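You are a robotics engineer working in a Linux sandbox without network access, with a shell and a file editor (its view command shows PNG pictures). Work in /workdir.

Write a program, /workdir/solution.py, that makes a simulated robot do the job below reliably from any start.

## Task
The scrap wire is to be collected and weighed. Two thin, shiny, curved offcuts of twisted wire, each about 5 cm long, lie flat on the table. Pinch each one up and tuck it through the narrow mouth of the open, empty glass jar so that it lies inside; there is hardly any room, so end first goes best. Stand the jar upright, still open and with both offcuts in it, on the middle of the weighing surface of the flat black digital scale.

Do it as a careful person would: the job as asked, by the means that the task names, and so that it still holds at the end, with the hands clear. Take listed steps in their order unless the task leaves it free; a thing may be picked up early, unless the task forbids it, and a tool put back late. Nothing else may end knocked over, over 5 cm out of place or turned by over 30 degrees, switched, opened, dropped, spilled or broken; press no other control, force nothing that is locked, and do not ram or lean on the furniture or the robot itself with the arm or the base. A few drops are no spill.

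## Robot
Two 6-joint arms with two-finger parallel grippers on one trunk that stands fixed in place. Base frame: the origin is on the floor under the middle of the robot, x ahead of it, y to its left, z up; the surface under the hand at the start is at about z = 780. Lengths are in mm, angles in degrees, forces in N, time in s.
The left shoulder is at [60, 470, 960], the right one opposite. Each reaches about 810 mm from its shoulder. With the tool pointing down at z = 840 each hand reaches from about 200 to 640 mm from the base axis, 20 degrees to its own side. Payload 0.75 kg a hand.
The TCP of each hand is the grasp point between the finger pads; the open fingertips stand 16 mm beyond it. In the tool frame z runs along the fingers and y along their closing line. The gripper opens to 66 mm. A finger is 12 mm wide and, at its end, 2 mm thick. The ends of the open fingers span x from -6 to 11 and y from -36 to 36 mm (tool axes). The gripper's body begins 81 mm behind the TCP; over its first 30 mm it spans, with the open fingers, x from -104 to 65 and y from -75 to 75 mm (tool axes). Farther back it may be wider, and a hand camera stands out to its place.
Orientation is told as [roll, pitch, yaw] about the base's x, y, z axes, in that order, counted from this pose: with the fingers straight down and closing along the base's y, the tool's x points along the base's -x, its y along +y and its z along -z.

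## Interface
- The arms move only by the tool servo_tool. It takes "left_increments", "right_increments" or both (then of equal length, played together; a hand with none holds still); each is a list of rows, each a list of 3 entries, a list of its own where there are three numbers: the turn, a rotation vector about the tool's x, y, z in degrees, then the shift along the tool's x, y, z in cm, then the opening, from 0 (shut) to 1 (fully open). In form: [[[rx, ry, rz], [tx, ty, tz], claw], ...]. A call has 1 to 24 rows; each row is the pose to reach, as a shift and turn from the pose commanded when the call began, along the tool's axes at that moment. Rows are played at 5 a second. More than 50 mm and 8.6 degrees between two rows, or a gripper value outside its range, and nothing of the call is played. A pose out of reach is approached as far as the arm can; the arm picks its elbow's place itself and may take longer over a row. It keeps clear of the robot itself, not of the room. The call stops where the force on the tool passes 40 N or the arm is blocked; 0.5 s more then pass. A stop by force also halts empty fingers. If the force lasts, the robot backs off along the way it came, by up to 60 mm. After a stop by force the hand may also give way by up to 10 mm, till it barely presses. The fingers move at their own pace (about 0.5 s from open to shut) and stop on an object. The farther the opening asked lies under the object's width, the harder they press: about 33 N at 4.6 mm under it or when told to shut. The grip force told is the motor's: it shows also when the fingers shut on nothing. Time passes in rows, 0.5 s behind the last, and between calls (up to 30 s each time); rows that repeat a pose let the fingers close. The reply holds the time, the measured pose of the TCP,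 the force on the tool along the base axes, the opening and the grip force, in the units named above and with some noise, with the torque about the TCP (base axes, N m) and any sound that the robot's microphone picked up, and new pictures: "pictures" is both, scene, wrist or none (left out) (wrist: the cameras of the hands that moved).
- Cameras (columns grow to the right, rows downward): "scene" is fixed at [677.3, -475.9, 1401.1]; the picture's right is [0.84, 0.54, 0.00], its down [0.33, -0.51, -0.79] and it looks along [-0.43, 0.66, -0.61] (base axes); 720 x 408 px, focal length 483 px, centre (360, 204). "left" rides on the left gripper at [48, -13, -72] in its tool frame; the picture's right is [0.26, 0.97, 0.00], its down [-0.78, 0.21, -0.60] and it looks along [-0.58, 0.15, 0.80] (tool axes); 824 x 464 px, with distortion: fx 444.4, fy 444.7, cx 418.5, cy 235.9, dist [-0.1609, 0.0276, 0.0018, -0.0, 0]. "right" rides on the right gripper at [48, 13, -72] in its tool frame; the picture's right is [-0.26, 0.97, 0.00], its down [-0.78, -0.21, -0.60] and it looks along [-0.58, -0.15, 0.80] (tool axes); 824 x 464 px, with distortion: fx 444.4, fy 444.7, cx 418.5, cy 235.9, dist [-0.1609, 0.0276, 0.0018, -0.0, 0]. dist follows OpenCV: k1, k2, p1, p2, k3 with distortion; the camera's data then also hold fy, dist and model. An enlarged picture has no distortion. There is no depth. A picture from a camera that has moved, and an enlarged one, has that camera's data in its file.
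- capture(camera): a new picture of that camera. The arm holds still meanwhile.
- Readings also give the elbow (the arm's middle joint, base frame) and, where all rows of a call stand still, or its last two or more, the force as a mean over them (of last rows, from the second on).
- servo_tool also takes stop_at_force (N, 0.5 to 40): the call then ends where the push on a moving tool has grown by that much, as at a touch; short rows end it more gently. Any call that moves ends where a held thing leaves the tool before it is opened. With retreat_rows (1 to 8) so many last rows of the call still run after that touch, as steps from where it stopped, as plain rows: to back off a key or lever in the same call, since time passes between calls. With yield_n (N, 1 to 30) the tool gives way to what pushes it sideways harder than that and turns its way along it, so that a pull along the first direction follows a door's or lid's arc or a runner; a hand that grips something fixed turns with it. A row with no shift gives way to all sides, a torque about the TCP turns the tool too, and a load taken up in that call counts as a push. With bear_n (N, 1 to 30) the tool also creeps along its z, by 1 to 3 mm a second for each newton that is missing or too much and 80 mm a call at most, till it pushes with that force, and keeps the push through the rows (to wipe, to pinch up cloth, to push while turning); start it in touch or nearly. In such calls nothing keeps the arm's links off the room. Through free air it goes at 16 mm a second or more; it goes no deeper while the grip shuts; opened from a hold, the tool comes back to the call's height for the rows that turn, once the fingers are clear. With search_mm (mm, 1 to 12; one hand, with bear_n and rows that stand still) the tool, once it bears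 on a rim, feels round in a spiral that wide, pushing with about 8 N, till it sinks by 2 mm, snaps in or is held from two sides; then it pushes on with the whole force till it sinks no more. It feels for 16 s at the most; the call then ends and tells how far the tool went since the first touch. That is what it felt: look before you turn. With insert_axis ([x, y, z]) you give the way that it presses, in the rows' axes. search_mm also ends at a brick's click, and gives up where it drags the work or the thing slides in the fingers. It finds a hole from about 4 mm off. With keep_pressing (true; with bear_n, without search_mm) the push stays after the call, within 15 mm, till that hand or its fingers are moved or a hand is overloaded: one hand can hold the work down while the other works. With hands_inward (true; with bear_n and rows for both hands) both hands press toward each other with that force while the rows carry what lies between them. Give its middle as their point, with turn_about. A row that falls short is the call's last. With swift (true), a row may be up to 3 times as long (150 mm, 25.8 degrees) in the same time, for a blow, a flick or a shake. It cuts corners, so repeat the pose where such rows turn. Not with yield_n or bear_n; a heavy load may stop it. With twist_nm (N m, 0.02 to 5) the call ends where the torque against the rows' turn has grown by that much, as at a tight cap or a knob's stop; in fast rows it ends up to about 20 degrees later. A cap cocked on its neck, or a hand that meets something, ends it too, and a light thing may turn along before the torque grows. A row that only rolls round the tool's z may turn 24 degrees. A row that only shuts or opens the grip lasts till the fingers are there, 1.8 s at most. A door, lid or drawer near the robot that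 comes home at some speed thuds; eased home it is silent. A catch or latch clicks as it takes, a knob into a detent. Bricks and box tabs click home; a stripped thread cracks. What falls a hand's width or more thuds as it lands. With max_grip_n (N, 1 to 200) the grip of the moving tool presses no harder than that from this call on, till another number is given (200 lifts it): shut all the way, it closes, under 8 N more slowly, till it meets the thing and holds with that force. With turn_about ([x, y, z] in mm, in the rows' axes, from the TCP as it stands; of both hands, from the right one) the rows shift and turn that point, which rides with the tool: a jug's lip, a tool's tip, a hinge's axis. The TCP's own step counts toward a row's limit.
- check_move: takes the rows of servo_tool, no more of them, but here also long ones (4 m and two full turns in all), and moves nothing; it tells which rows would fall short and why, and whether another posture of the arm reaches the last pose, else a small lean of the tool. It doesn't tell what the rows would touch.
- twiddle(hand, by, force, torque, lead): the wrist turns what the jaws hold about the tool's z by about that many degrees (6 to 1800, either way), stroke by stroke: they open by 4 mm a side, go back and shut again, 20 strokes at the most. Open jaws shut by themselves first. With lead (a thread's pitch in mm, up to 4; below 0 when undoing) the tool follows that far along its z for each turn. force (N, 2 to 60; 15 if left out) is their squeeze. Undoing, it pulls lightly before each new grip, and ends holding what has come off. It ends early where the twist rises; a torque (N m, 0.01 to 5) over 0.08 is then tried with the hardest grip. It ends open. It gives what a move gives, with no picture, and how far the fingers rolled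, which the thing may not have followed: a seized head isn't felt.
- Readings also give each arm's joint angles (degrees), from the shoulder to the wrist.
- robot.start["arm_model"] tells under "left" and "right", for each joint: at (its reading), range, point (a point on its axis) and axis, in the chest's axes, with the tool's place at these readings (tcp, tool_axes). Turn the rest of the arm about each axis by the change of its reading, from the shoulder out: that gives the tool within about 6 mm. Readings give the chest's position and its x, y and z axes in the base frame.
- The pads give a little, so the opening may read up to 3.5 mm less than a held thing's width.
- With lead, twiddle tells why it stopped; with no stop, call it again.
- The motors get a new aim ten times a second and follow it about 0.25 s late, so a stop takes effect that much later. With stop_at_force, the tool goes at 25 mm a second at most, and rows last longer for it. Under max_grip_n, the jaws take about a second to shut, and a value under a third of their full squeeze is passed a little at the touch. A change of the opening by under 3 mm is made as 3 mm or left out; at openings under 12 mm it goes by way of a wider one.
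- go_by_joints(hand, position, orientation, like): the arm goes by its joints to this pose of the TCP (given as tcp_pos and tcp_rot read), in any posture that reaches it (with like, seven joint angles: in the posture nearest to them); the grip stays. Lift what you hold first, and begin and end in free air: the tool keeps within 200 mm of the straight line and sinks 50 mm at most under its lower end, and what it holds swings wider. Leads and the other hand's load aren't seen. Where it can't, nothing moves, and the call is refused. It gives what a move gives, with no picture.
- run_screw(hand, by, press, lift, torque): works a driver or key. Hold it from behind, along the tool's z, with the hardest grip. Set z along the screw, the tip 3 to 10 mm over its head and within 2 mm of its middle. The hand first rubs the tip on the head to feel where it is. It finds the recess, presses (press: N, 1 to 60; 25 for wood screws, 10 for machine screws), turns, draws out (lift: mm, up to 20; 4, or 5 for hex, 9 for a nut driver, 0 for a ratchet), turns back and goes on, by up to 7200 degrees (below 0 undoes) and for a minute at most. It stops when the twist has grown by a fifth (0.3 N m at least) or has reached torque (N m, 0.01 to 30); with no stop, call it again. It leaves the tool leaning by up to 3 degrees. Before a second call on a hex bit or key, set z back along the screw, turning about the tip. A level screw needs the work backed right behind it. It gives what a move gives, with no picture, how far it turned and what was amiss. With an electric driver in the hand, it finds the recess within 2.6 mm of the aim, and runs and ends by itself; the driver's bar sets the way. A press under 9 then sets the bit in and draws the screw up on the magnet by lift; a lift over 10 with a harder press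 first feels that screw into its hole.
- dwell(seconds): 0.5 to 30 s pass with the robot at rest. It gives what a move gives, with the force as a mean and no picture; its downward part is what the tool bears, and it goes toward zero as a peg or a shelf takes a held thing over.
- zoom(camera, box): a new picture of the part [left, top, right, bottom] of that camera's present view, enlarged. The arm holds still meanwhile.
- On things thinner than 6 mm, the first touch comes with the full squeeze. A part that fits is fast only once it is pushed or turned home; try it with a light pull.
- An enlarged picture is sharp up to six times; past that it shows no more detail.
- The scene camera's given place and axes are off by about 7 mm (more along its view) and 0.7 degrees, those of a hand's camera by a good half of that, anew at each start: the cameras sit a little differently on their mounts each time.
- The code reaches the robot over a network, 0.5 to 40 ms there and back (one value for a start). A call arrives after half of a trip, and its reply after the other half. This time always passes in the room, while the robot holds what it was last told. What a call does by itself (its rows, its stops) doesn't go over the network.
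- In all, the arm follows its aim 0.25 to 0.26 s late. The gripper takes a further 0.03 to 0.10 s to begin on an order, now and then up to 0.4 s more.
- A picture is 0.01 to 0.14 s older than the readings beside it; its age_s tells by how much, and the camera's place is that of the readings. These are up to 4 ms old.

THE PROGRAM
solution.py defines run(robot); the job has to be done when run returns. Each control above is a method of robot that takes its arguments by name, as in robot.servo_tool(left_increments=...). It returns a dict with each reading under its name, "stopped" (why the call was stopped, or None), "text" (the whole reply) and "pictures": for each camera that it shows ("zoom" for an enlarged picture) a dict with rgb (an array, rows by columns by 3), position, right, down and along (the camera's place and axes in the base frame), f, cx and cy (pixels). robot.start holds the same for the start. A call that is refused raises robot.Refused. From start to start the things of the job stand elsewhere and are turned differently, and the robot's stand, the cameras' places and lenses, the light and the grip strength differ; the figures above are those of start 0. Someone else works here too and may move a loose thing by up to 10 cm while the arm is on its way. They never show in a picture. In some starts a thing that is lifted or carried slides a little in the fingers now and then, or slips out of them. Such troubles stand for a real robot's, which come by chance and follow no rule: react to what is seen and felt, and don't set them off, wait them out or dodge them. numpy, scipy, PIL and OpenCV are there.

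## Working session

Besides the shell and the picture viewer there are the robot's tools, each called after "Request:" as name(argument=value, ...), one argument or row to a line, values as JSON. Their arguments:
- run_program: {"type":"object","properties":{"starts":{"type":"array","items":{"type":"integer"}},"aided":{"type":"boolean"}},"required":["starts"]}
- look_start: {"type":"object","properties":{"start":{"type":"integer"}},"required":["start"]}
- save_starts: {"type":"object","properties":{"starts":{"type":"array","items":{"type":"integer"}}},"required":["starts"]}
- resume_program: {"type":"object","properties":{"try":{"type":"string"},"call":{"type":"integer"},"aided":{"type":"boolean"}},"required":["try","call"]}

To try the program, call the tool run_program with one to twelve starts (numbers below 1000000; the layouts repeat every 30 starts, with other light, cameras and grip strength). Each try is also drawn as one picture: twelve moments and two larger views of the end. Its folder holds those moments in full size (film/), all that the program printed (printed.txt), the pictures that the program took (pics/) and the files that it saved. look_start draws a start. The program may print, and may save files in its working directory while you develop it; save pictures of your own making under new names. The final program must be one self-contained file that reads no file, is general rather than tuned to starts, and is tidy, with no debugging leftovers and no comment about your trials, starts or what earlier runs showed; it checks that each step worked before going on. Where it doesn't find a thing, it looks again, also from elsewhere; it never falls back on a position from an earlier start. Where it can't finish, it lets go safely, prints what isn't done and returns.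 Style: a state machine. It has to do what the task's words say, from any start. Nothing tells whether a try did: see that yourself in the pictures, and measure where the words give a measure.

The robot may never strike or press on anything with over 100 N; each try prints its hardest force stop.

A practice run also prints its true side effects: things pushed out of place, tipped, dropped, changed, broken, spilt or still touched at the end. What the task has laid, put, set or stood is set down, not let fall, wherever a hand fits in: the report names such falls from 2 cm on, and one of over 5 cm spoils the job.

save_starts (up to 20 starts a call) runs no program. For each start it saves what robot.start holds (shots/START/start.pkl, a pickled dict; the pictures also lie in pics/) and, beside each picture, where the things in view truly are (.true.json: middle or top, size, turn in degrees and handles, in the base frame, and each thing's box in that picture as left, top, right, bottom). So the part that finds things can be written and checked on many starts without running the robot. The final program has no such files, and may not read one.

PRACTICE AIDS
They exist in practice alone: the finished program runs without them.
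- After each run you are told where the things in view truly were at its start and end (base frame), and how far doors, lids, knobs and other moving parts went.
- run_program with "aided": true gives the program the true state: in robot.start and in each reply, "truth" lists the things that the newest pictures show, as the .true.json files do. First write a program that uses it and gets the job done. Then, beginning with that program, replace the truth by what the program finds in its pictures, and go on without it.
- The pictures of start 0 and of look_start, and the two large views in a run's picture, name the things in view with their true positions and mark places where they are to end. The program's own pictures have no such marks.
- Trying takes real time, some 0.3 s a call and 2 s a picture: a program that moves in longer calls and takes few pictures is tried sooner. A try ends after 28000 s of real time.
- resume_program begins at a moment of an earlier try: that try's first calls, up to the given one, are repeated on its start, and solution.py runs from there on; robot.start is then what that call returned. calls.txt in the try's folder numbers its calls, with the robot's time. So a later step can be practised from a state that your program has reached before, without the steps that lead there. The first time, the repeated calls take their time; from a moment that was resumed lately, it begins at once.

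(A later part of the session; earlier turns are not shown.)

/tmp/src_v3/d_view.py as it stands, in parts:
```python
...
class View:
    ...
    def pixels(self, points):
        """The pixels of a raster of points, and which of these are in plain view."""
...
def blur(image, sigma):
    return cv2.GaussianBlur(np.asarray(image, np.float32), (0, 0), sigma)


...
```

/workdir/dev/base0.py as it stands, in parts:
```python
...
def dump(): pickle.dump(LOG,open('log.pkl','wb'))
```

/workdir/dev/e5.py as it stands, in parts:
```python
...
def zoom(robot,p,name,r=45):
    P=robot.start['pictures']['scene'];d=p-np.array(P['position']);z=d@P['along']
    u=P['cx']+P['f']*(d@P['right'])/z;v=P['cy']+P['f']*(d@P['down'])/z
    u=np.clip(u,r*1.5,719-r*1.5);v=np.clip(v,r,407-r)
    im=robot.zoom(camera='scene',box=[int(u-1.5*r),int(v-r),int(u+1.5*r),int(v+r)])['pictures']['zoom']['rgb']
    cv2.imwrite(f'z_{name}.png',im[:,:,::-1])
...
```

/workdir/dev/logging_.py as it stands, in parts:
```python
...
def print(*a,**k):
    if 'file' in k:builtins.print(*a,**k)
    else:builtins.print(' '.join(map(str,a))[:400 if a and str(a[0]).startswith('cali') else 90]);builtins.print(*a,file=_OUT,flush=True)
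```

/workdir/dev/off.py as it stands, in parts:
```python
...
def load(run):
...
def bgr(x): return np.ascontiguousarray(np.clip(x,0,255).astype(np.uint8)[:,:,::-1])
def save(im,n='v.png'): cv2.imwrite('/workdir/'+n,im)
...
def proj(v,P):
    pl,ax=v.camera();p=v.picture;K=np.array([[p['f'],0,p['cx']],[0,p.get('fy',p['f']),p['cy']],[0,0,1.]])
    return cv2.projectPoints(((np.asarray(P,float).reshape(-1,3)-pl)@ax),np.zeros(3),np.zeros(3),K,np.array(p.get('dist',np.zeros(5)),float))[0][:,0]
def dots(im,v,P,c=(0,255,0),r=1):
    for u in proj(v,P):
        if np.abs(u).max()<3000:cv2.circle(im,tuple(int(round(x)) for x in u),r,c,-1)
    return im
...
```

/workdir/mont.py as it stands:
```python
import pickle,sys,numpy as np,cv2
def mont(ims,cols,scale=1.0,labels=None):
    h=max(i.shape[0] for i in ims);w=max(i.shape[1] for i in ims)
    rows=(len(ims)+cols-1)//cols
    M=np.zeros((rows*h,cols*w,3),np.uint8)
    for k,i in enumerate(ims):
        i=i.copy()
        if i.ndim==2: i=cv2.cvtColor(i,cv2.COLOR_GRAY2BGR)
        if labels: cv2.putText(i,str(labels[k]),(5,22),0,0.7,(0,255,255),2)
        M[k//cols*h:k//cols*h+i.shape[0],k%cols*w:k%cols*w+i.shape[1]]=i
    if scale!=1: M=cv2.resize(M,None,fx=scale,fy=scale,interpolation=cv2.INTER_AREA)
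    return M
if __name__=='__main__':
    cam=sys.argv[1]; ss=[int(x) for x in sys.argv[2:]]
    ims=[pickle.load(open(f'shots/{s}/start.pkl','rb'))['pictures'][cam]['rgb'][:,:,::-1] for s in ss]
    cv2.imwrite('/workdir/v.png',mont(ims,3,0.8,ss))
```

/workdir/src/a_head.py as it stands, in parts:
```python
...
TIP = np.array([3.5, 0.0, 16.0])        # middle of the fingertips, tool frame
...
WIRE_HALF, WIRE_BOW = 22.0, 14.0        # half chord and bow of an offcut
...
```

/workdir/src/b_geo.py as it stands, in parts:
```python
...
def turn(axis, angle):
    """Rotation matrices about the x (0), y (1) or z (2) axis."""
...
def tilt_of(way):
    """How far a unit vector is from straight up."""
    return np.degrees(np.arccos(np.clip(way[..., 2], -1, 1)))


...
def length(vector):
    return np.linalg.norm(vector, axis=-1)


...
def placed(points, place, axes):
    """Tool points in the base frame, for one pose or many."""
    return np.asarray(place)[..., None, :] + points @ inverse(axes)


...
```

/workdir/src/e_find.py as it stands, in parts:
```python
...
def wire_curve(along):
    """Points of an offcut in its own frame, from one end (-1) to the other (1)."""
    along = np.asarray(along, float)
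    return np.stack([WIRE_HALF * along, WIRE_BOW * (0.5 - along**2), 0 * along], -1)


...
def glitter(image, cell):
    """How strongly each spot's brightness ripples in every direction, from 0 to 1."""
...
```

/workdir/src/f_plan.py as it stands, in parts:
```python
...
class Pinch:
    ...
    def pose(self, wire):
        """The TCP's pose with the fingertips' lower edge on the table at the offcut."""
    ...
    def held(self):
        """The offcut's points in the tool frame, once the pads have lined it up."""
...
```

View /workdir/v.png

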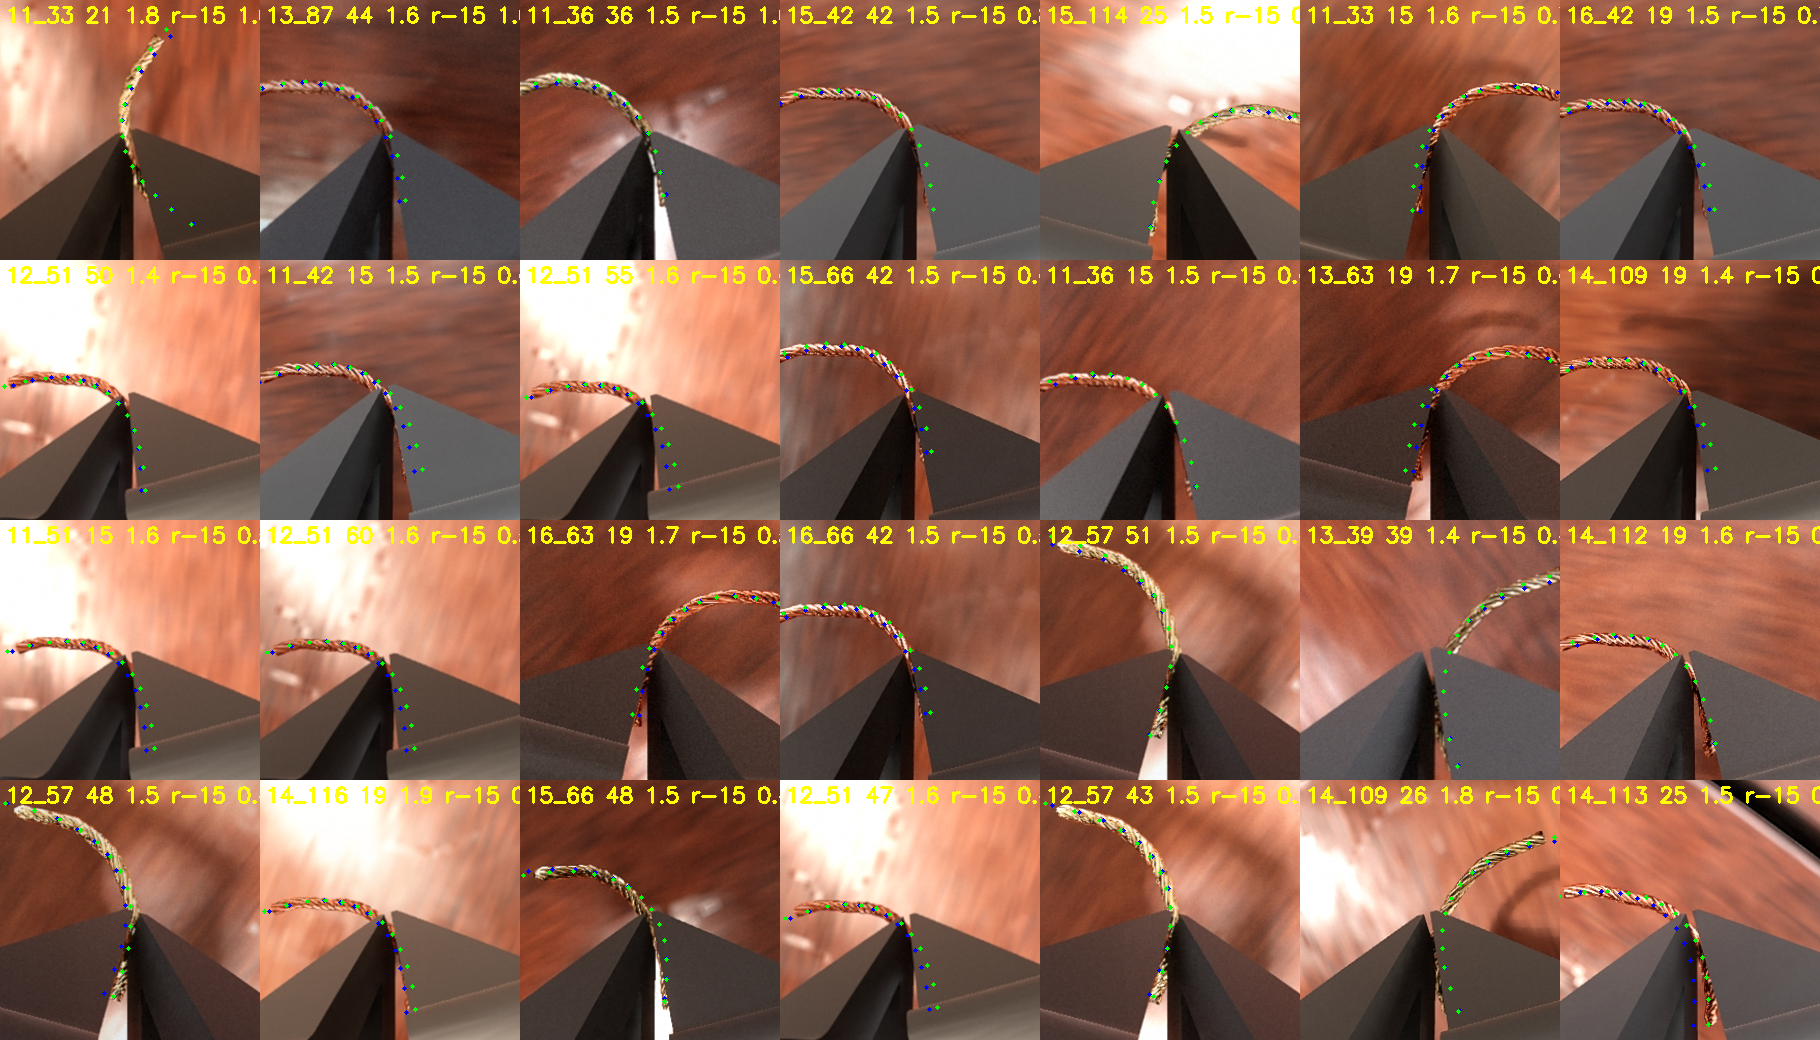

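```bash
cd /workdir && cat > dev/t25.py <<'E'
exec(open('/workdir/dev/off.py').read())
from multiprocessing import Pool
cv2.setNumThreads(1)
R=pickle.load(open('/tmp/held.pkl','rb'))
FINE=np.linspace(-1,1,25)
def frame(view,held):
    # contact point and flat frame
    pl,ax=view.arm.pose(view.q);up=ax[2]
    k=np.abs(held[:,2]-14.5).argmin();along=-1+k/6
    ahead=np.cross([0,1,0],up);ahead/=length(ahead)
    if ahead@(held[-1]-held[0])<0:ahead=-ahead
    side=np.cross(up,ahead)
    if side@((held[0]+held[-1])/2-held[6])>0:side=-side   # local +y (apex side)
    c=held[k].copy();c[1]=0
    return along,c,np.array([ahead,side,up]).T
def shapes(P,along,c,F):
    skew,roll,pitch,slip,dy,dx=P.T
    a=along+slip/22;tan=np.degrees(np.arctan(-2*WIRE_BOW*a/WIRE_HALF))
    pts=(wire_curve(FINE)[None]-wire_curve(a)[:,None])@turn(2,tan)
    return placed(pts,c+np.c_[dx,dy,0*dx]@F.T,F@turn(1,pitch)@turn(2,skew)@turn(0,roll))
def one(n):
    view=R[n];held=view.e['held'];along,c,F=frame(view,held)
    field = blur(glitter(view.rgb.astype(np.float32), 0.25), 3)
    sig=np.array([12,30,12,4,1,1.5])
    def score(P):
        g=shapes(P,along,c,F);px,seen=view.pixels(placed(g,*view.arm.pose(view.q)))
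        ok=(px[:,1:,0]>0)&(px[:,:-1,0]>0);mid=(px[:,1:]+px[:,:-1])/2
        f=cv2.remap(field,mid,None,cv2.INTER_LINEAR)-0.45;s=seen[:,1:]&seen[:,:-1]
        fit=(length(np.diff(px,axis=1))/4*ok*np.where(s,f,np.maximum(f,0))).sum(1)
        return fit-0.5*((P/sig)**2).sum(1)*0.5,fit
    rng=np.random.default_rng(0);res=[]
    for r0 in(-80,-60,-40,-20,0,20,40):
        P=rng.normal(size=(1500,6))*sig*1.3;P[:,1]=r0
        for it in range(7):
            s,f=score(P);e=P[np.argsort(-s)[:25]];best=(s.max(),P[s.argmax()].copy(),f[s.argmax()])
            P=np.vstack([e,rng.multivariate_normal(e.mean(0),np.cov(e.T)*1.5,300)]);P[:,1]=r0
        res.append(best)
    k=np.argmax([r[0] for r in res]);G=[shapes(r[1][None],along,c,F)[0] for r in res]
    lean=tilt_of(-view.arm.pose(view.q)[1][:,2])
    return n,lean,along,[r[0] for r in res],res[k][1],G[k],G[4]
if __name__=='__main__':
    with Pool(4) as p:out=p.map(one,range(len(R)))
    out=[o for o in out if max(o[3])>4]
    pickle.dump(out,open('/tmp/heldfit.pkl','wb'))
    out.sort(key=lambda o:o[3][4]-max(o[3]))
    for o in out[:28]:
        v=R[o[0]];print(v.name,v.gap,f'lean {o[1]:.0f} al {o[2]:.1f}',np.round(o[3]-max(o[3]),1),round(max(o[3]),1),o[4].round(),'tipdiff',length(o[5][::2]-v.e['held']).max().round())
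    print(np.percentile([length(o[5][::2]-R[o[0]].e['held']).max() for o in out],[10,25,50,75,90,95]))
    ims=[];L=[]
    for o in out[:28]:
        v=R[o[0]];im=bgr(v.rgb);P=v.arm.pose(v.q);dots(im,v,placed(o[6][::2],*P),(255,0,0),2);dots(im,v,placed(o[5][::2],*P),(0,255,0),2)
        c=proj(v,placed(TIP[None],*P))[0].astype(int);im=cv2.copyMakeBorder(im,200,200,200,200,0);ims.append(im[c[1]+200-150:c[1]+200+110,c[0]+200-130:c[0]+200+130]);L.append(f'{v.name} r{o[4][1]:.0f} {max(o[3])-o[3][4]:.1f}')
    save(mont(ims,7,1,L))
E
time OMP_NUM_THREADS=1 python dev/t25.py
```

```text
13_75 27 1.6 lean 24 al 0.5 [ 0.  -2.6 -4.1 -4.3 -5.  -5.6 -6.2] 22.1 [  2. -80.   4.  -0.   0.   0.] tipdiff 34.0
14_104 25 1.5 lean 20 al 0.5 [ 0.  -3.7 -4.2 -4.1 -4.3 -4.6 -4.9] 18.6 [ -2. -80.  14.   0.   0.   0.] tipdiff 38.0
13_39 19 1.4 lean 33 al 0.7 [-0.7 -6.3 -6.1  0.  -4.  -6.1 -6.4] 20.6 [ -9. -20.  36.  19.  -0.  -1.] tipdiff 40.0
12_39 21 1.4 lean 34 al 0.3 [ 0.  -1.2 -0.3 -0.7 -3.6 -3.8 -3.8] 15.4 [  2. -80.  37.   8.   1.   2.] tipdiff 47.0
11_37 21 1.7 lean 35 al -0.5 [-6.8  0.  -0.8 -2.3 -3.1 -3.7 -4. ] 25.8 [  1. -60.   3.   1.   1.   0.] tipdiff 23.0
16_42 25 1.5 lean 25 al 0.2 [-7.4 -0.1  0.  -1.8 -2.5 -2.9 -2.7] 24.7 [-16. -40.   4.  -2.   1.   0.] tipdiff 18.0
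16_37 25 1.4 lean 35 al -0.3 [-6.4  0.  -0.5 -1.8 -2.4 -2.9 -3.3] 25.2 [ -0. -60.  -2.  -2.   0.   0.] tipdiff 23.0
15_42 48 1.5 lean 25 al 0.2 [-7.1  0.  -0.1 -1.6 -2.3 -2.6 -2.6] 24.4 [-10. -60.  -0.  -5.  -0.   1.] tipdiff 20.0
15_114 19 1.9 lean 34 al -0.5 [-8.7 -3.5  0.  -1.1 -2.2 -3.2 -4.6] 22.0 [-25. -40.   5.   1.   2.   1.] tipdiff 17.0
15_37 25 1.4 lean 35 al -0.3 [-7.6  0.  -0.3 -1.4 -1.9 -2.3 -2.6] 24.7 [ -1. -60.  -3.  -1.   0.  -0.] tipdiff 23.0
16_51 25 1.4 lean 34 al 0.7 [ 0.  -1.2 -1.6 -1.6 -1.7 -1.9 -2.1] 10.1 [-15. -80. -14.  -1.   1.  -0.] tipdiff 38.0
16_63 25 1.7 lean 35 al -0.3 [-5.8 -0.2  0.  -0.6 -1.4 -2.1 -2.3] 24.3 [  7. -40.  -2.   0.   2.  -0.] tipdiff 17.0
15_114 25 1.5 lean 26 al -0.7 [-10.   -4.   -0.6   0.   -1.3  -4.2  -7.8] 30.4 [ -1. -20.  -4.   2.   0.  -0.] tipdiff 11.0
16_115 19 1.4 lean 35 al -0.7 [-12.   -4.7  -0.7   0.   -1.3  -3.5  -6.9] 34.5 [  1. -20.  -6.   2.   1.  -0.] tipdiff 13.0
13_63 25 1.7 lean 34 al -0.3 [-5.9  0.  -0.1 -0.6 -1.3 -2.  -2.2] 24.5 [ -3. -60.   3.   1.   1.   0.] tipdiff 20.0
14_113 25 1.5 lean 25 al 0.5 [-9.3 -3.5 -0.5  0.  -1.2 -3.9 -7.3] 32.8 [  3. -20.   1.  -0.   1.   0.] tipdiff 10.0
14_103 21 1.9 lean 25 al -0.7 [-10.1  -3.8  -0.6   0.   -1.2  -3.8  -7.4] 32.5 [ -0. -20.  -1.   3.  -0.  -0.] tipdiff 11.0
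13_81 25 1.6 lean 34 al 0.7 [ 0.  -1.  -1.  -1.1 -1.2 -1.3 -1.4] 16.6 [ -0. -80.  38.   6.   0.   1.] tipdiff 53.0
11_57 24 1.8 lean 26 al 0.5 [ 0.  -0.5 -1.  -1.3 -1.1 -0.6 -1. ] 22.9 [ -2. -80. -13.   3.  -0.  -1.] tipdiff 25.0
11_36 15 1.5 lean 30 al 0.7 [-10.4  -3.9  -0.6   0.   -1.1  -4.   -7.7] 29.8 [  3. -20.   4.  -2.  -0.   0.] tipdiff 12.0
14_114 25 1.5 lean 33 al -0.5 [-10.9  -5.3  -1.4   0.   -1.1  -2.8  -5.4] 23.4 [-20. -20.  10.  -1.   2.   2.] tipdiff 9.0
13_81 19 1.6 lean 35 al 0.5 [-10.9  -4.3  -0.9   0.   -1.1  -3.8  -7.3] 30.0 [  8. -20.   9.  -0.  -0.   1.] tipdiff 12.0
16_63 19 1.7 lean 25 al -0.8 [-9.1 -3.5 -0.5  0.  -1.1 -4.  -7.8] 33.6 [  8. -20.  -5.   2.   0.  -0.] tipdiff 14.0
13_87 25 1.7 lean 25 al -0.2 [-3.5  0.  -0.8 -1.  -1.1 -1.3 -1.7] 20.9 [  4. -60.  10.   2.  -1.   0.] tipdiff 14.0
14_112 19 1.6 lean 30 al 0.7 [-9.8 -3.8 -0.7  0.  -1.1 -3.8 -7.3] 31.8 [  4. -20.   4.  -2.   0.   0.] tipdiff 12.0
11_36 36 1.5 lean 11 al 0.8 [-9.9 -3.6 -0.6  0.  -1.1 -3.9 -7.5] 34.0 [ -5. -20.  -3.  -1.   0.  -0.] tipdiff 10.0
13_87 44 1.6 lean 20 al 0.8 [-10.2  -2.8  -0.1   0.   -1.1  -3.9  -8.6] 29.8 [ -9. -20.   6.  -1.  -1.  -0.] tipdiff 14.0
11_42 21 1.9 lean 34 al -0.5 [-7.2 -0.7  0.  -0.4 -1.1 -1.8 -2.1] 24.5 [ 12. -40.  -1.  -0.   1.   0.] tipdiff 20.0
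[ 3.03868883  8.71089183 11.712902   13.55124179 23.25498312 37.86050214]
real	0m9.466s
user	0m17.056s
sys	0m0.827s
```

View /workdir/v.png

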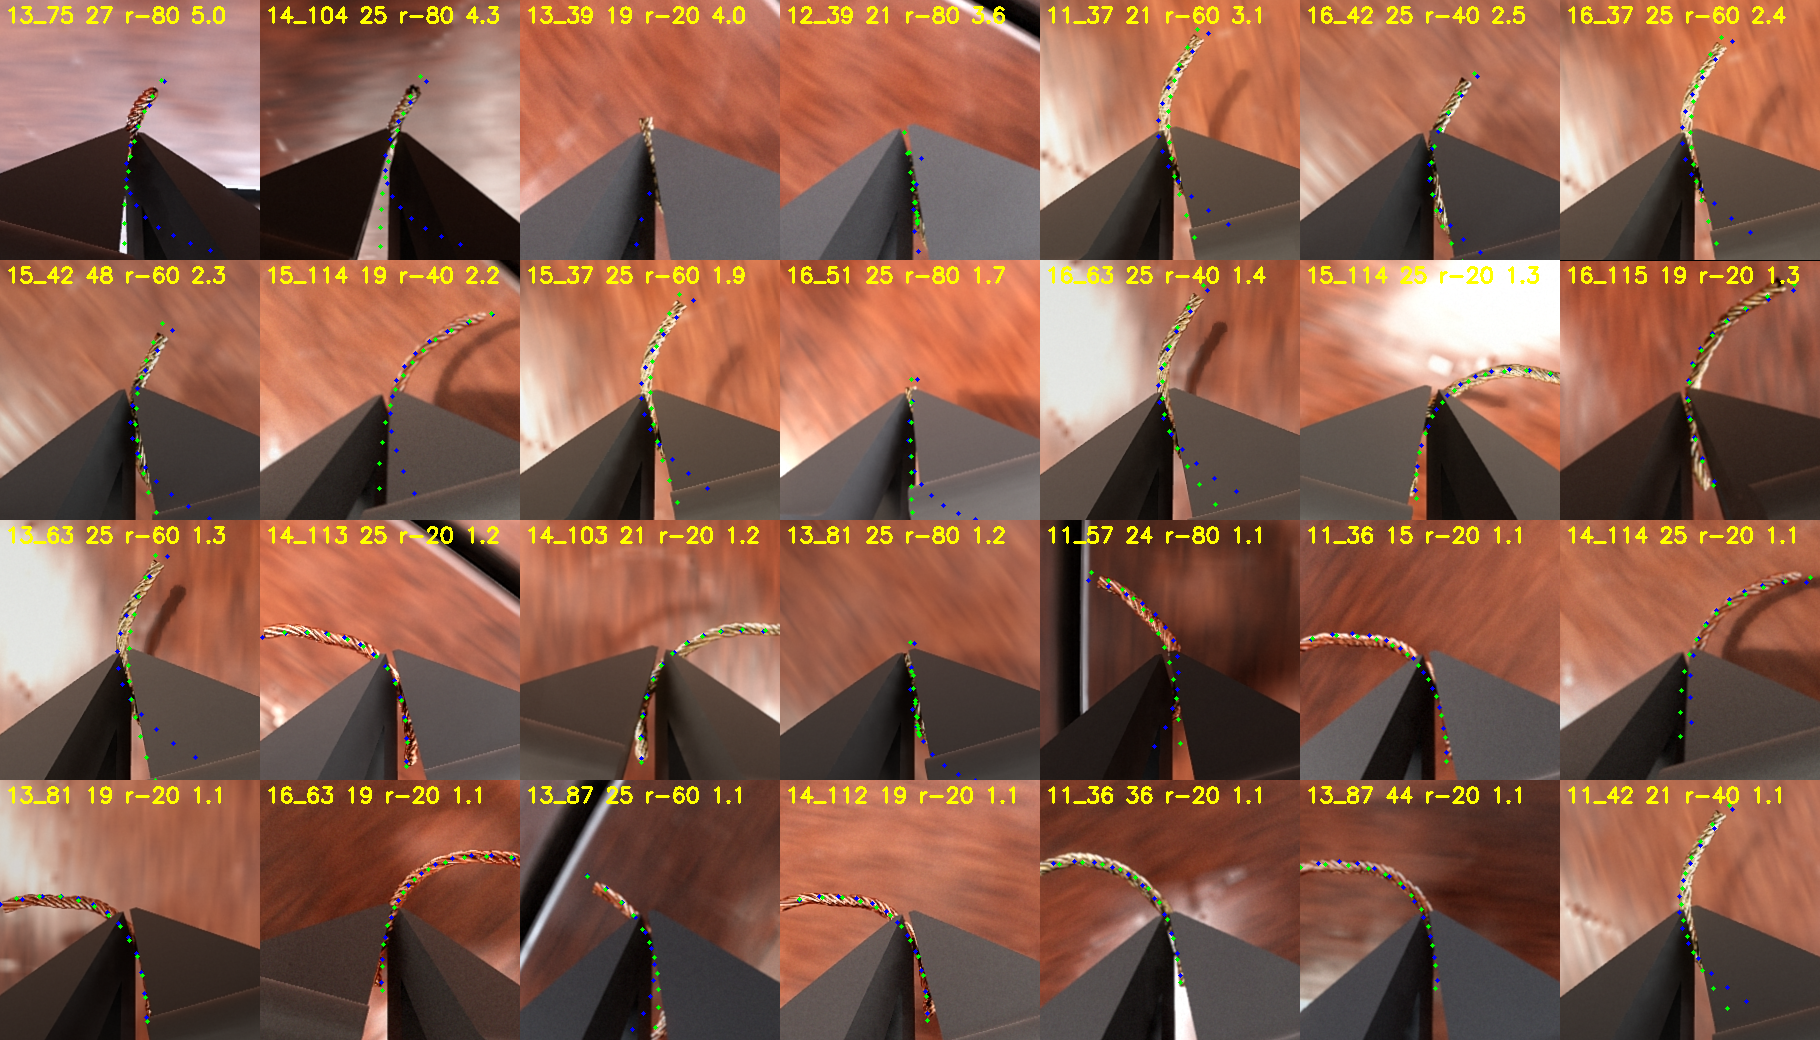

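```bash
cd /workdir && python - <<'E'
import json
d=json.load(open('shots/0/pics/000_scene.true.json'));print(d.keys());print([t for t in d['things'] if 'offcut' in t['name'] or t['name']=='empty bead jar'])
E
cat dev/x_pinch.py | head -30; cat dev/held.py; ls runs/016_start115 runs/016_start115/film | head -30; grep -n "" runs/016_start115/calls.txt | sed -n '38,62p' | cut -c1-110
```

```text
dict_keys(['time_s', 'things'])
[{'name': 'twisted copper offcut', 'centre': [507.0, -66.0, 781.0], 'size': [49.0, 18.0, 4.0], 'yaw': -25.0, 'tilt': 0, 'foot_top_z': [779.0, 784.0], 'box': [401, 345, 421, 367]}, {'name': 'empty bead jar', 'centre': [509.0, 105.0, 826.0], 'size': [62.0, 62.0, 93.0], 'yaw': 4.0, 'tilt': 0, 'foot_top_z': [780.0, 873.0], 'box': [443, 238, 484, 298]}, {'name': 'twisted brass offcut', 'centre': [340.0, 38.0, 781.0], 'size': [49.0, 18.0, 4.0], 'yaw': 6.0, 'tilt': 0, 'foot_top_z': [779.0, 784.0], 'box': [348, 264, 371, 276]}]
def run(robot):
    global PRESS
    job=Job(robot)
    try:
        job.calibrate();job.survey();R={}
        for wire in list(job.bench.wires):
            home=replace(wire)
            for k in range(12):
                PRESS=(0.0,0.6,1.0)[k%3]
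                try:
                    for _ in range(3):
                        job.grip=plan_pinch(job.arms,wire,job.bench);job.wire=wire
                        s=job.approach()
                        if s is not State.CHOOSE:break
                    if s is not State.PINCH:dbg('lost');break
                    s=job.pinch();r=f'{job.arm.gap}'
                except Blocked as e:
                    r='B'
                    try:
                        job.arm.grip(0);job.arm.slide(job.arm.pose()[0]+22*UP,learn=False);r+=f'{job.arm.gap}'
                    except Blocked:r+='B'
                R.setdefault((tuple(home.place[:2].astype(int).tolist()),PRESS),[]).append(r);dbg('RESULT',PRESS,r)
                if job.holds_wire():
                    pl,ax=job.grip.pose(home);a=job.arm
                    a.slide(pl+15*UP,ax,learn=False);a.slide(pl-2*UP,ax,step=5,learn=False);a.grip(PINCH_GAP);a.slide(pl+22*UP,ax,learn=False)
                    wire.place,wire.heading=home.place,home.heading
        for k,v in R.items():print(k,' '.join(v))
    except Exception:dbg(traceback.format_exc());raise
    finally:dump(robot,errors=[a.error for a in job.arms],B=_snap(job))
exec(open('/workdir/dev/off.py').read())
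import time
ims=[];L=[]
for r in sorted(sum([glob.glob('/workdir/runs/'+a) for a in sys.argv[1:]],[])):
    r=r.split('/')[-1];A,V,D=load(r);prev=''
    for i,v in enumerate(V):
        if 0.7<v.gap<8 and v.e.get('held') is not None and (v.tag=='pinch' or (v.tag=='tuck')):
            h=v.e['held'];t=time.time();f=find_held(v,h);t=time.time()-t
            im=bgr(v.rgb);dots(im,v,placed(h,*v.arm.pose(v.q)));dots(im,v,placed(f,*v.arm.pose(v.q)),(255,255,0),2)
            ims.append(im[:260,270:550]);L.append(f'{r[-2:]} {i} {v.tag[0]} {v.gap} d{length(f-h).max():.0f}')
print(t)
save(mont(ims,8,0.85,L))
runs/016_start115:
calls.txt
film
film.png
log.pkl
log.txt
pics
printed.txt
solution.py

runs/016_start115/film:
00_0s.png
01_25s.png
02_47s.png
03_72s.png
04_99s.png
05_126s.png
06_164s.png
07_209s.png
08_272s.png
09_324s.png
10_406s.png
11_496s.png
38:38 71.8 s capture
39:39 75.3 s servo_tool
40:40 75.3 s capture
41:41 78.2 s servo_tool
42:42 78.3 s capture
43:43 85.0 s servo_tool
44:44 85.0 s capture
45:45 86.8 s servo_tool
46:46 86.9 s capture
47:47 88.0 s servo_tool
48:48 89.6 s servo_tool
49:49 90.4 s servo_tool
50:50 91.9 s servo_tool
51:51 93.3 s servo_tool
52:52 93.3 s capture
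53:53 98.7 s servo_tool
54:54 101.9 s servo_tool
55:55 101.9 s capture
56:56 103.3 s servo_tool
57:57 105.1 s servo_tool
58:58 105.1 s capture
59:59 105.9 s servo_tool
60:60 107.4 s servo_tool
61:61 108.8 s servo_tool
62:62 112.2 s servo_tool
```

```bash
cd /workdir && cat > solution.py <<'E'
import numpy as np,cv2
def run(robot):
    r=robot.capture(camera='right')
    for t in r['truth']:
        if 'brass' in t['name'] or t['name']=='empty bead jar':print(t)
    p=np.array(r['right_tcp_pos']);print(p,r['right_tcp_rot'])
    P=robot.capture(camera='scene')['pictures']['scene'];d=p-np.array(P['position']);z=d@P['along']
    u=P['cx']+P['f']*(d@P['right'])/z;v=P['cy']+P['f']*(d@P['down'])/z+5;v=min(v,370)
    im=robot.zoom(camera='scene',box=[int(u-60),int(v-34),int(u+60),int(v+34)])['pictures']['zoom']['rgb']
    cv2.imwrite('z.png',im[:,:,::-1])
E
```

```text
(no output)
```

Request:
resume_program(
  try="016_start115",
  call=52,
  aided=true,
)

```text
start 115: the program crashed; ended at 93 s after 1 calls; force stops 0; side effects: offcut brass is still touched; picture: runs/017_start115/film.png
truly, at the start (base frame, mm): twisted copper offcut middle [508.0, -110.0, 781.0], turned -88.0 degrees; empty bead jar middle [443.0, 17.0, 826.0], turned 131.0 degrees; twisted brass offcut middle [440.0, -178.0, 781.0], turned -111.0 degrees; bead scale pan top [438.0, 200.0, 798.0], turned -90.0 degrees; lid of the empty bead jar middle [320.0, -150.0, 787.0], turned -90.0 degrees; bead scale tare button middle [334.0, 145.0, 799.0], slid to -0.0 (shut 0.0, open 2.0); bead scale middle [420.0, 200.0, 789.0], turned -90.0 degrees; tree pendant in its resin mould middle [605.0, -95.0, 786.0], turned -90.0 degrees; coiler crank middle [605.0, 262.0, 899.0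], turned to 0.0 degrees (shut 0.0, open 360.0); lacy copper tree middle [651.0, -339.0, 846.0], turned -90.0 degrees; pliers middle [671.0, -18.0, 788.0], turned 0.0 degrees
truly, at the end (base frame, mm): twisted copper offcut middle [508.0, -110.0, 781.0], turned -88.0 degrees; empty bead jar middle [443.0, 17.0, 826.0], turned 131.0 degrees; twisted brass offcut middle [437.0, -179.0, 810.0], turned -116.0 degrees; bead scale pan top [438.0, 200.0, 798.0], turned -90.0 degrees; lid of the empty bead jar middle [320.0, -150.0, 787.0], turned -90.0 degrees; tree pendant in its resin mould middle [605.0, -95.0, 786.0], turned -90.0 degrees; pliers middle [671.0, -18.0, 788.0], turned 0.0 degrees; olive pebble tree middle [738.0, -366.0, 850.0], turned -90.0 degrees; bead scale tare button middle [334.0, 145.0, 799.0], slid to -0.0 (shut 0.0, open 2.0); coiler crank middle [605.0, 262.0, 899.0], turned to 0.0 degrees (shut 0.0, open 360.0); bead scale middle [420.0, 200.0, 789.0], turned -90.0 degrees; tiered copper tree middle [822.0, -273.0, 883.0], turned -90.0 degrees; dusting brush middle [605.0, 630.0, 788.0], turned -90.0 degrees; gem chip tray middle [830.0, -102.0, 788.0], turned -90.0 degrees; coiler reel middle [678.0, 350.0, 820.0], turned to 0.0 degrees (shut 0.0, open 360.0); turquoise sapling set in fresh resin middle [688.0, 519.0, 830.0], turned -90.0 degrees
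truly, parts that move: bead scale tare button slides from 0 (shut) to 2 (open) mm: -0 at the start, -0 to -0 on the way, -0 at the end; coiler crank turns from 0 (shut) to 360 (open) degrees: 0 at the start, 0 to 0 on the way, 0 at the end; coiler reel turns from 0 (shut) to 360 (open) degrees: 0 at the start, 0 to 0 on the way, 0 at the end; turntable switch slides from 0 (shut) to 16 (open) mm: 0 at the start, 0 to 0 on the way, 0 at the end
{'name': 'empty bead jar', 'centre': [443.0, 17.0, 826.0], 'size': [62.0, 62.0, 93.0], 'yaw': 131.0, 'tilt': 0, 'foot_top_z': [780.0, 873.0]}
{'name': 'twisted brass offcut', 'centre': [437.0, -179.0, 810.0], 'size': [49.0, 18.0, 4.0], 'yaw': -116.0, 'tilt': 45, 'foot_top_z': [793.0, 828.0]}
Traceback (most recent call last):
  File "solution.py", line 6, in run
    p=np.array(r['right_tcp_pos']);print(p,r['right_tcp_rot'])
               ~^^^^^^^^^^^^^^^^^
KeyError: 'right_tcp_pos'
```

Request:
resume_program(
  try="016_start115",
  call=56,
  aided=true,
)

```text
start 115: the program crashed; ended at 103 s after 1 calls; force stops 0; side effects: offcut brass is still touched; picture: runs/018_start115/film.png
truly, at the start (base frame, mm): twisted copper offcut middle [508.0, -110.0, 781.0], turned -88.0 degrees; empty bead jar middle [443.0, 17.0, 826.0], turned 131.0 degrees; twisted brass offcut middle [440.0, -178.0, 781.0], turned -111.0 degrees; bead scale pan top [438.0, 200.0, 798.0], turned -90.0 degrees; lid of the empty bead jar middle [320.0, -150.0, 787.0], turned -90.0 degrees; bead scale tare button middle [334.0, 145.0, 799.0], slid to -0.0 (shut 0.0, open 2.0); bead scale middle [420.0, 200.0, 789.0], turned -90.0 degrees; tree pendant in its resin mould middle [605.0, -95.0, 786.0], turned -90.0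 degrees; coiler crank middle [605.0, 262.0, 899.0], turned to 0.0 degrees (shut 0.0, open 360.0); lacy copper tree middle [651.0, -339.0, 846.0], turned -90.0 degrees; pliers middle [671.0, -18.0, 788.0], turned 0.0 degrees
truly, at the end (base frame, mm): twisted copper offcut middle [508.0, -110.0, 781.0], turned -88.0 degrees; empty bead jar middle [443.0, 17.0, 826.0], turned 131.0 degrees; twisted brass offcut middle [446.0, 14.0, 911.0], turned 89.0 degrees; bead scale pan top [438.0, 200.0, 798.0], turned -90.0 degrees; bead scale tare button middle [334.0, 145.0, 799.0], slid to -0.0 (shut 0.0, open 2.0); bead scale middle [420.0, 200.0, 789.0], turned -90.0 degrees; tree pendant in its resin mould middle [605.0, -95.0, 786.0], turned -90.0 degrees; lid of the empty bead jar middle [320.0, -150.0, 787.0], turned -90.0 degrees; pliers middle [671.0, -18.0, 788.0], turned 0.0 degrees; coiler crank middle [605.0, 262.0, 899.0], turned to 0.0 degrees (shut 0.0, open 360.0); bead dish middle [700.0, 150.0, 806.0], turned -90.0 degrees; dusting brush middle [605.0, 630.0, 788.0], turned -90.0 degrees; coiler reel middle [678.0, 350.0, 820.0], turned to 0.0 degrees (shut 0.0, open 360.0); turquoise sapling set in fresh resin middle [688.0, 519.0, 830.0], turned -90.0 degrees; lid of the jar of blue glass beads middle [840.0, 195.0, 869.0], turned -90.0 degrees; jar of blue glass beads middle [840.0, 195.0, 826.0], turned -90.0 degrees
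truly, parts that move: bead scale tare button slides from 0 (shut) to 2 (open) mm: -0 at the start, -0 to -0 on the way, -0 at the end; coiler crank turns from 0 (shut) to 360 (open) degrees: 0 at the start, 0 to 0 on the way, 0 at the end; coiler reel turns from 0 (shut) to 360 (open) degrees: 0 at the start, 0 to 0 on the way, 0 at the end
{'name': 'empty bead jar', 'centre': [443.0, 17.0, 826.0], 'size': [62.0, 62.0, 93.0], 'yaw': 131.0, 'tilt': 0, 'foot_top_z': [780.0, 873.0]}
{'name': 'twisted brass offcut', 'centre': [446.0, 14.0, 911.0], 'size': [49.0, 18.0, 4.0], 'yaw': 89.0, 'tilt': 55, 'foot_top_z': [890.0, 933.0]}
Traceback (most recent call last):
  File "solution.py", line 6, in run
    p=np.array(r['right_tcp_pos']);print(p,r['right_tcp_rot'])
               ~^^^^^^^^^^^^^^^^^
KeyError: 'right_tcp_pos'
```

Request:
resume_program(
  try="016_start115",
  call=58,
  aided=true,
)

```text
start 115: the program crashed; ended at 105 s after 1 calls; force stops 0; side effects: offcut brass is still touched; picture: runs/019_start115/film.png
truly, at the start (base frame, mm): twisted copper offcut middle [508.0, -110.0, 781.0], turned -88.0 degrees; empty bead jar middle [443.0, 17.0, 826.0], turned 131.0 degrees; twisted brass offcut middle [440.0, -178.0, 781.0], turned -111.0 degrees; bead scale pan top [438.0, 200.0, 798.0], turned -90.0 degrees; lid of the empty bead jar middle [320.0, -150.0, 787.0], turned -90.0 degrees; bead scale tare button middle [334.0, 145.0, 799.0], slid to -0.0 (shut 0.0, open 2.0); bead scale middle [420.0, 200.0, 789.0], turned -90.0 degrees; tree pendant in its resin mould middle [605.0, -95.0, 786.0], turned -90.0 degrees; coiler crank middle [605.0, 262.0, 899.0], turned to 0.0 degrees (shut 0.0, open 360.0); lacy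 copper tree middle [651.0, -339.0, 846.0], turned -90.0 degrees; pliers middle [671.0, -18.0, 788.0], turned 0.0 degrees
truly, at the end (base frame, mm): twisted copper offcut middle [508.0, -110.0, 781.0], turned -88.0 degrees; empty bead jar middle [445.0, 15.0, 828.0], turned 131.0 degrees; twisted brass offcut middle [447.0, 14.0, 882.0], turned 92.0 degrees; bead scale pan top [438.0, 200.0, 798.0], turned -90.0 degrees; bead scale middle [420.0, 200.0, 789.0], turned -90.0 degrees; tree pendant in its resin mould middle [605.0, -95.0, 786.0], turned -90.0 degrees; lid of the empty bead jar middle [320.0, -150.0, 787.0], turned -90.0 degrees; pliers middle [671.0, -18.0, 788.0], turned 0.0 degrees; coiler crank middle [605.0, 262.0, 899.0], turned to 0.0 degrees (shut 0.0, open 360.0); bead dish middle [700.0, 150.0, 806.0], turned -90.0 degrees; dusting brush middle [605.0, 630.0, 788.0], turned -90.0 degrees; coiler reel middle [678.0, 350.0, 820.0], turned to 0.0 degrees (shut 0.0, open 360.0); turquoise sapling set in fresh resin middle [688.0, 519.0, 830.0], turned -90.0 degrees; lid of the jar of blue glass beads middle [840.0, 195.0, 869.0], turned -90.0 degrees; jar of blue glass beads middle [840.0, 195.0, 826.0], turned -90.0 degrees
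truly, parts that move: bead scale tare button slides from 0 (shut) to 2 (open) mm: -0 at the start, -0 to -0 on the way, -0 at the end; coiler crank turns from 0 (shut) to 360 (open) degrees: 0 at the start, 0 to 0 on the way, 0 at the end; coiler reel turns from 0 (shut) to 360 (open) degrees: 0 at the start, 0 to 0 on the way, 0 at the end
{'name': 'empty bead jar', 'centre': [445.0, 15.0, 828.0], 'size': [62.0, 62.0, 93.0], 'yaw': 131.0, 'tilt': 3, 'foot_top_z': [779.0, 876.0]}
{'name': 'twisted brass offcut', 'centre': [447.0, 14.0, 882.0], 'size': [49.0, 18.0, 4.0], 'yaw': 92.0, 'tilt': 59, 'foot_top_z': [862.0, 901.0]}
Traceback (most recent call last):
  File "solution.py", line 6, in run
    p=np.array(r['right_tcp_pos']);print(p,r['right_tcp_rot'])
               ~^^^^^^^^^^^^^^^^^
KeyError: 'right_tcp_pos'
```

Request:
resume_program(
  try="016_start115",
  call=61,
  aided=true,
)

```text
start 115: the program crashed; ended at 109 s after 1 calls; force stops 0; side effects: none; picture: runs/020_start115/film.png
truly, at the start (base frame, mm): twisted copper offcut middle [508.0, -110.0, 781.0], turned -88.0 degrees; empty bead jar middle [443.0, 17.0, 826.0], turned 131.0 degrees; twisted brass offcut middle [440.0, -178.0, 781.0], turned -111.0 degrees; bead scale pan top [438.0, 200.0, 798.0], turned -90.0 degrees; lid of the empty bead jar middle [320.0, -150.0, 787.0], turned -90.0 degrees; bead scale tare button middle [334.0, 145.0, 799.0], slid to -0.0 (shut 0.0, open 2.0); bead scale middle [420.0, 200.0, 789.0], turned -90.0 degrees; tree pendant in its resin mould middle [605.0, -95.0, 786.0], turned -90.0 degrees; coiler crank middle [605.0, 262.0, 899.0], turned to 0.0 degrees (shut 0.0, open 360.0); lacy copper tree middle [651.0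, -339.0, 846.0], turned -90.0 degrees; pliers middle [671.0, -18.0, 788.0], turned 0.0 degrees
truly, at the end (base frame, mm): twisted copper offcut middle [508.0, -110.0, 781.0], turned -88.0 degrees; empty bead jar middle [443.0, 17.0, 826.0], turned 131.0 degrees; twisted brass offcut middle [446.0, 19.0, 871.0], turned 117.0 degrees; bead scale pan top [438.0, 200.0, 798.0], turned -90.0 degrees; bead scale tare button middle [334.0, 145.0, 799.0], slid to -0.0 (shut 0.0, open 2.0); bead scale middle [420.0, 200.0, 789.0], turned -90.0 degrees; tree pendant in its resin mould middle [605.0, -95.0, 786.0], turned -90.0 degrees; lid of the empty bead jar middle [320.0, -150.0, 787.0], turned -90.0 degrees; pliers middle [671.0, -18.0, 788.0], turned 0.0 degrees; coiler crank middle [605.0, 262.0, 899.0], turned to 0.0 degrees (shut 0.0, open 360.0); bead dish middle [700.0, 150.0, 806.0], turned -90.0 degrees; dusting brush middle [605.0, 630.0, 788.0], turned -90.0 degrees; coiler reel middle [678.0, 350.0, 820.0], turned to 0.0 degrees (shut 0.0, open 360.0); turquoise sapling set in fresh resin middle [688.0, 519.0, 830.0], turned -90.0 degrees; lid of the jar of blue glass beads middle [840.0, 195.0, 869.0], turned -90.0 degrees; jar of blue glass beads middle [840.0, 195.0, 826.0], turned -90.0 degrees
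truly, parts that move: bead scale tare button slides from 0 (shut) to 2 (open) mm: -0 at the start, -0 to -0 on the way, -0 at the end; coiler crank turns from 0 (shut) to 360 (open) degrees: 0 at the start, 0 to 0 on the way, 0 at the end; coiler reel turns from 0 (shut) to 360 (open) degrees: 0 at the start, 0 to 0 on the way, 0 at the end
{'name': 'empty bead jar', 'centre': [443.0, 17.0, 826.0], 'size': [62.0, 62.0, 93.0], 'yaw': 131.0, 'tilt': 0, 'foot_top_z': [780.0, 873.0]}
{'name': 'twisted brass offcut', 'centre': [446.0, 19.0, 871.0], 'size': [49.0, 18.0, 4.0], 'yaw': 117.0, 'tilt': 97, 'foot_top_z': [861.0, 881.0]}
Traceback (most recent call last):
  File "solution.py", line 6, in run
    p=np.array(r['right_tcp_pos']);print(p,r['right_tcp_rot'])
               ~^^^^^^^^^^^^^^^^^
KeyError: 'right_tcp_pos'
```

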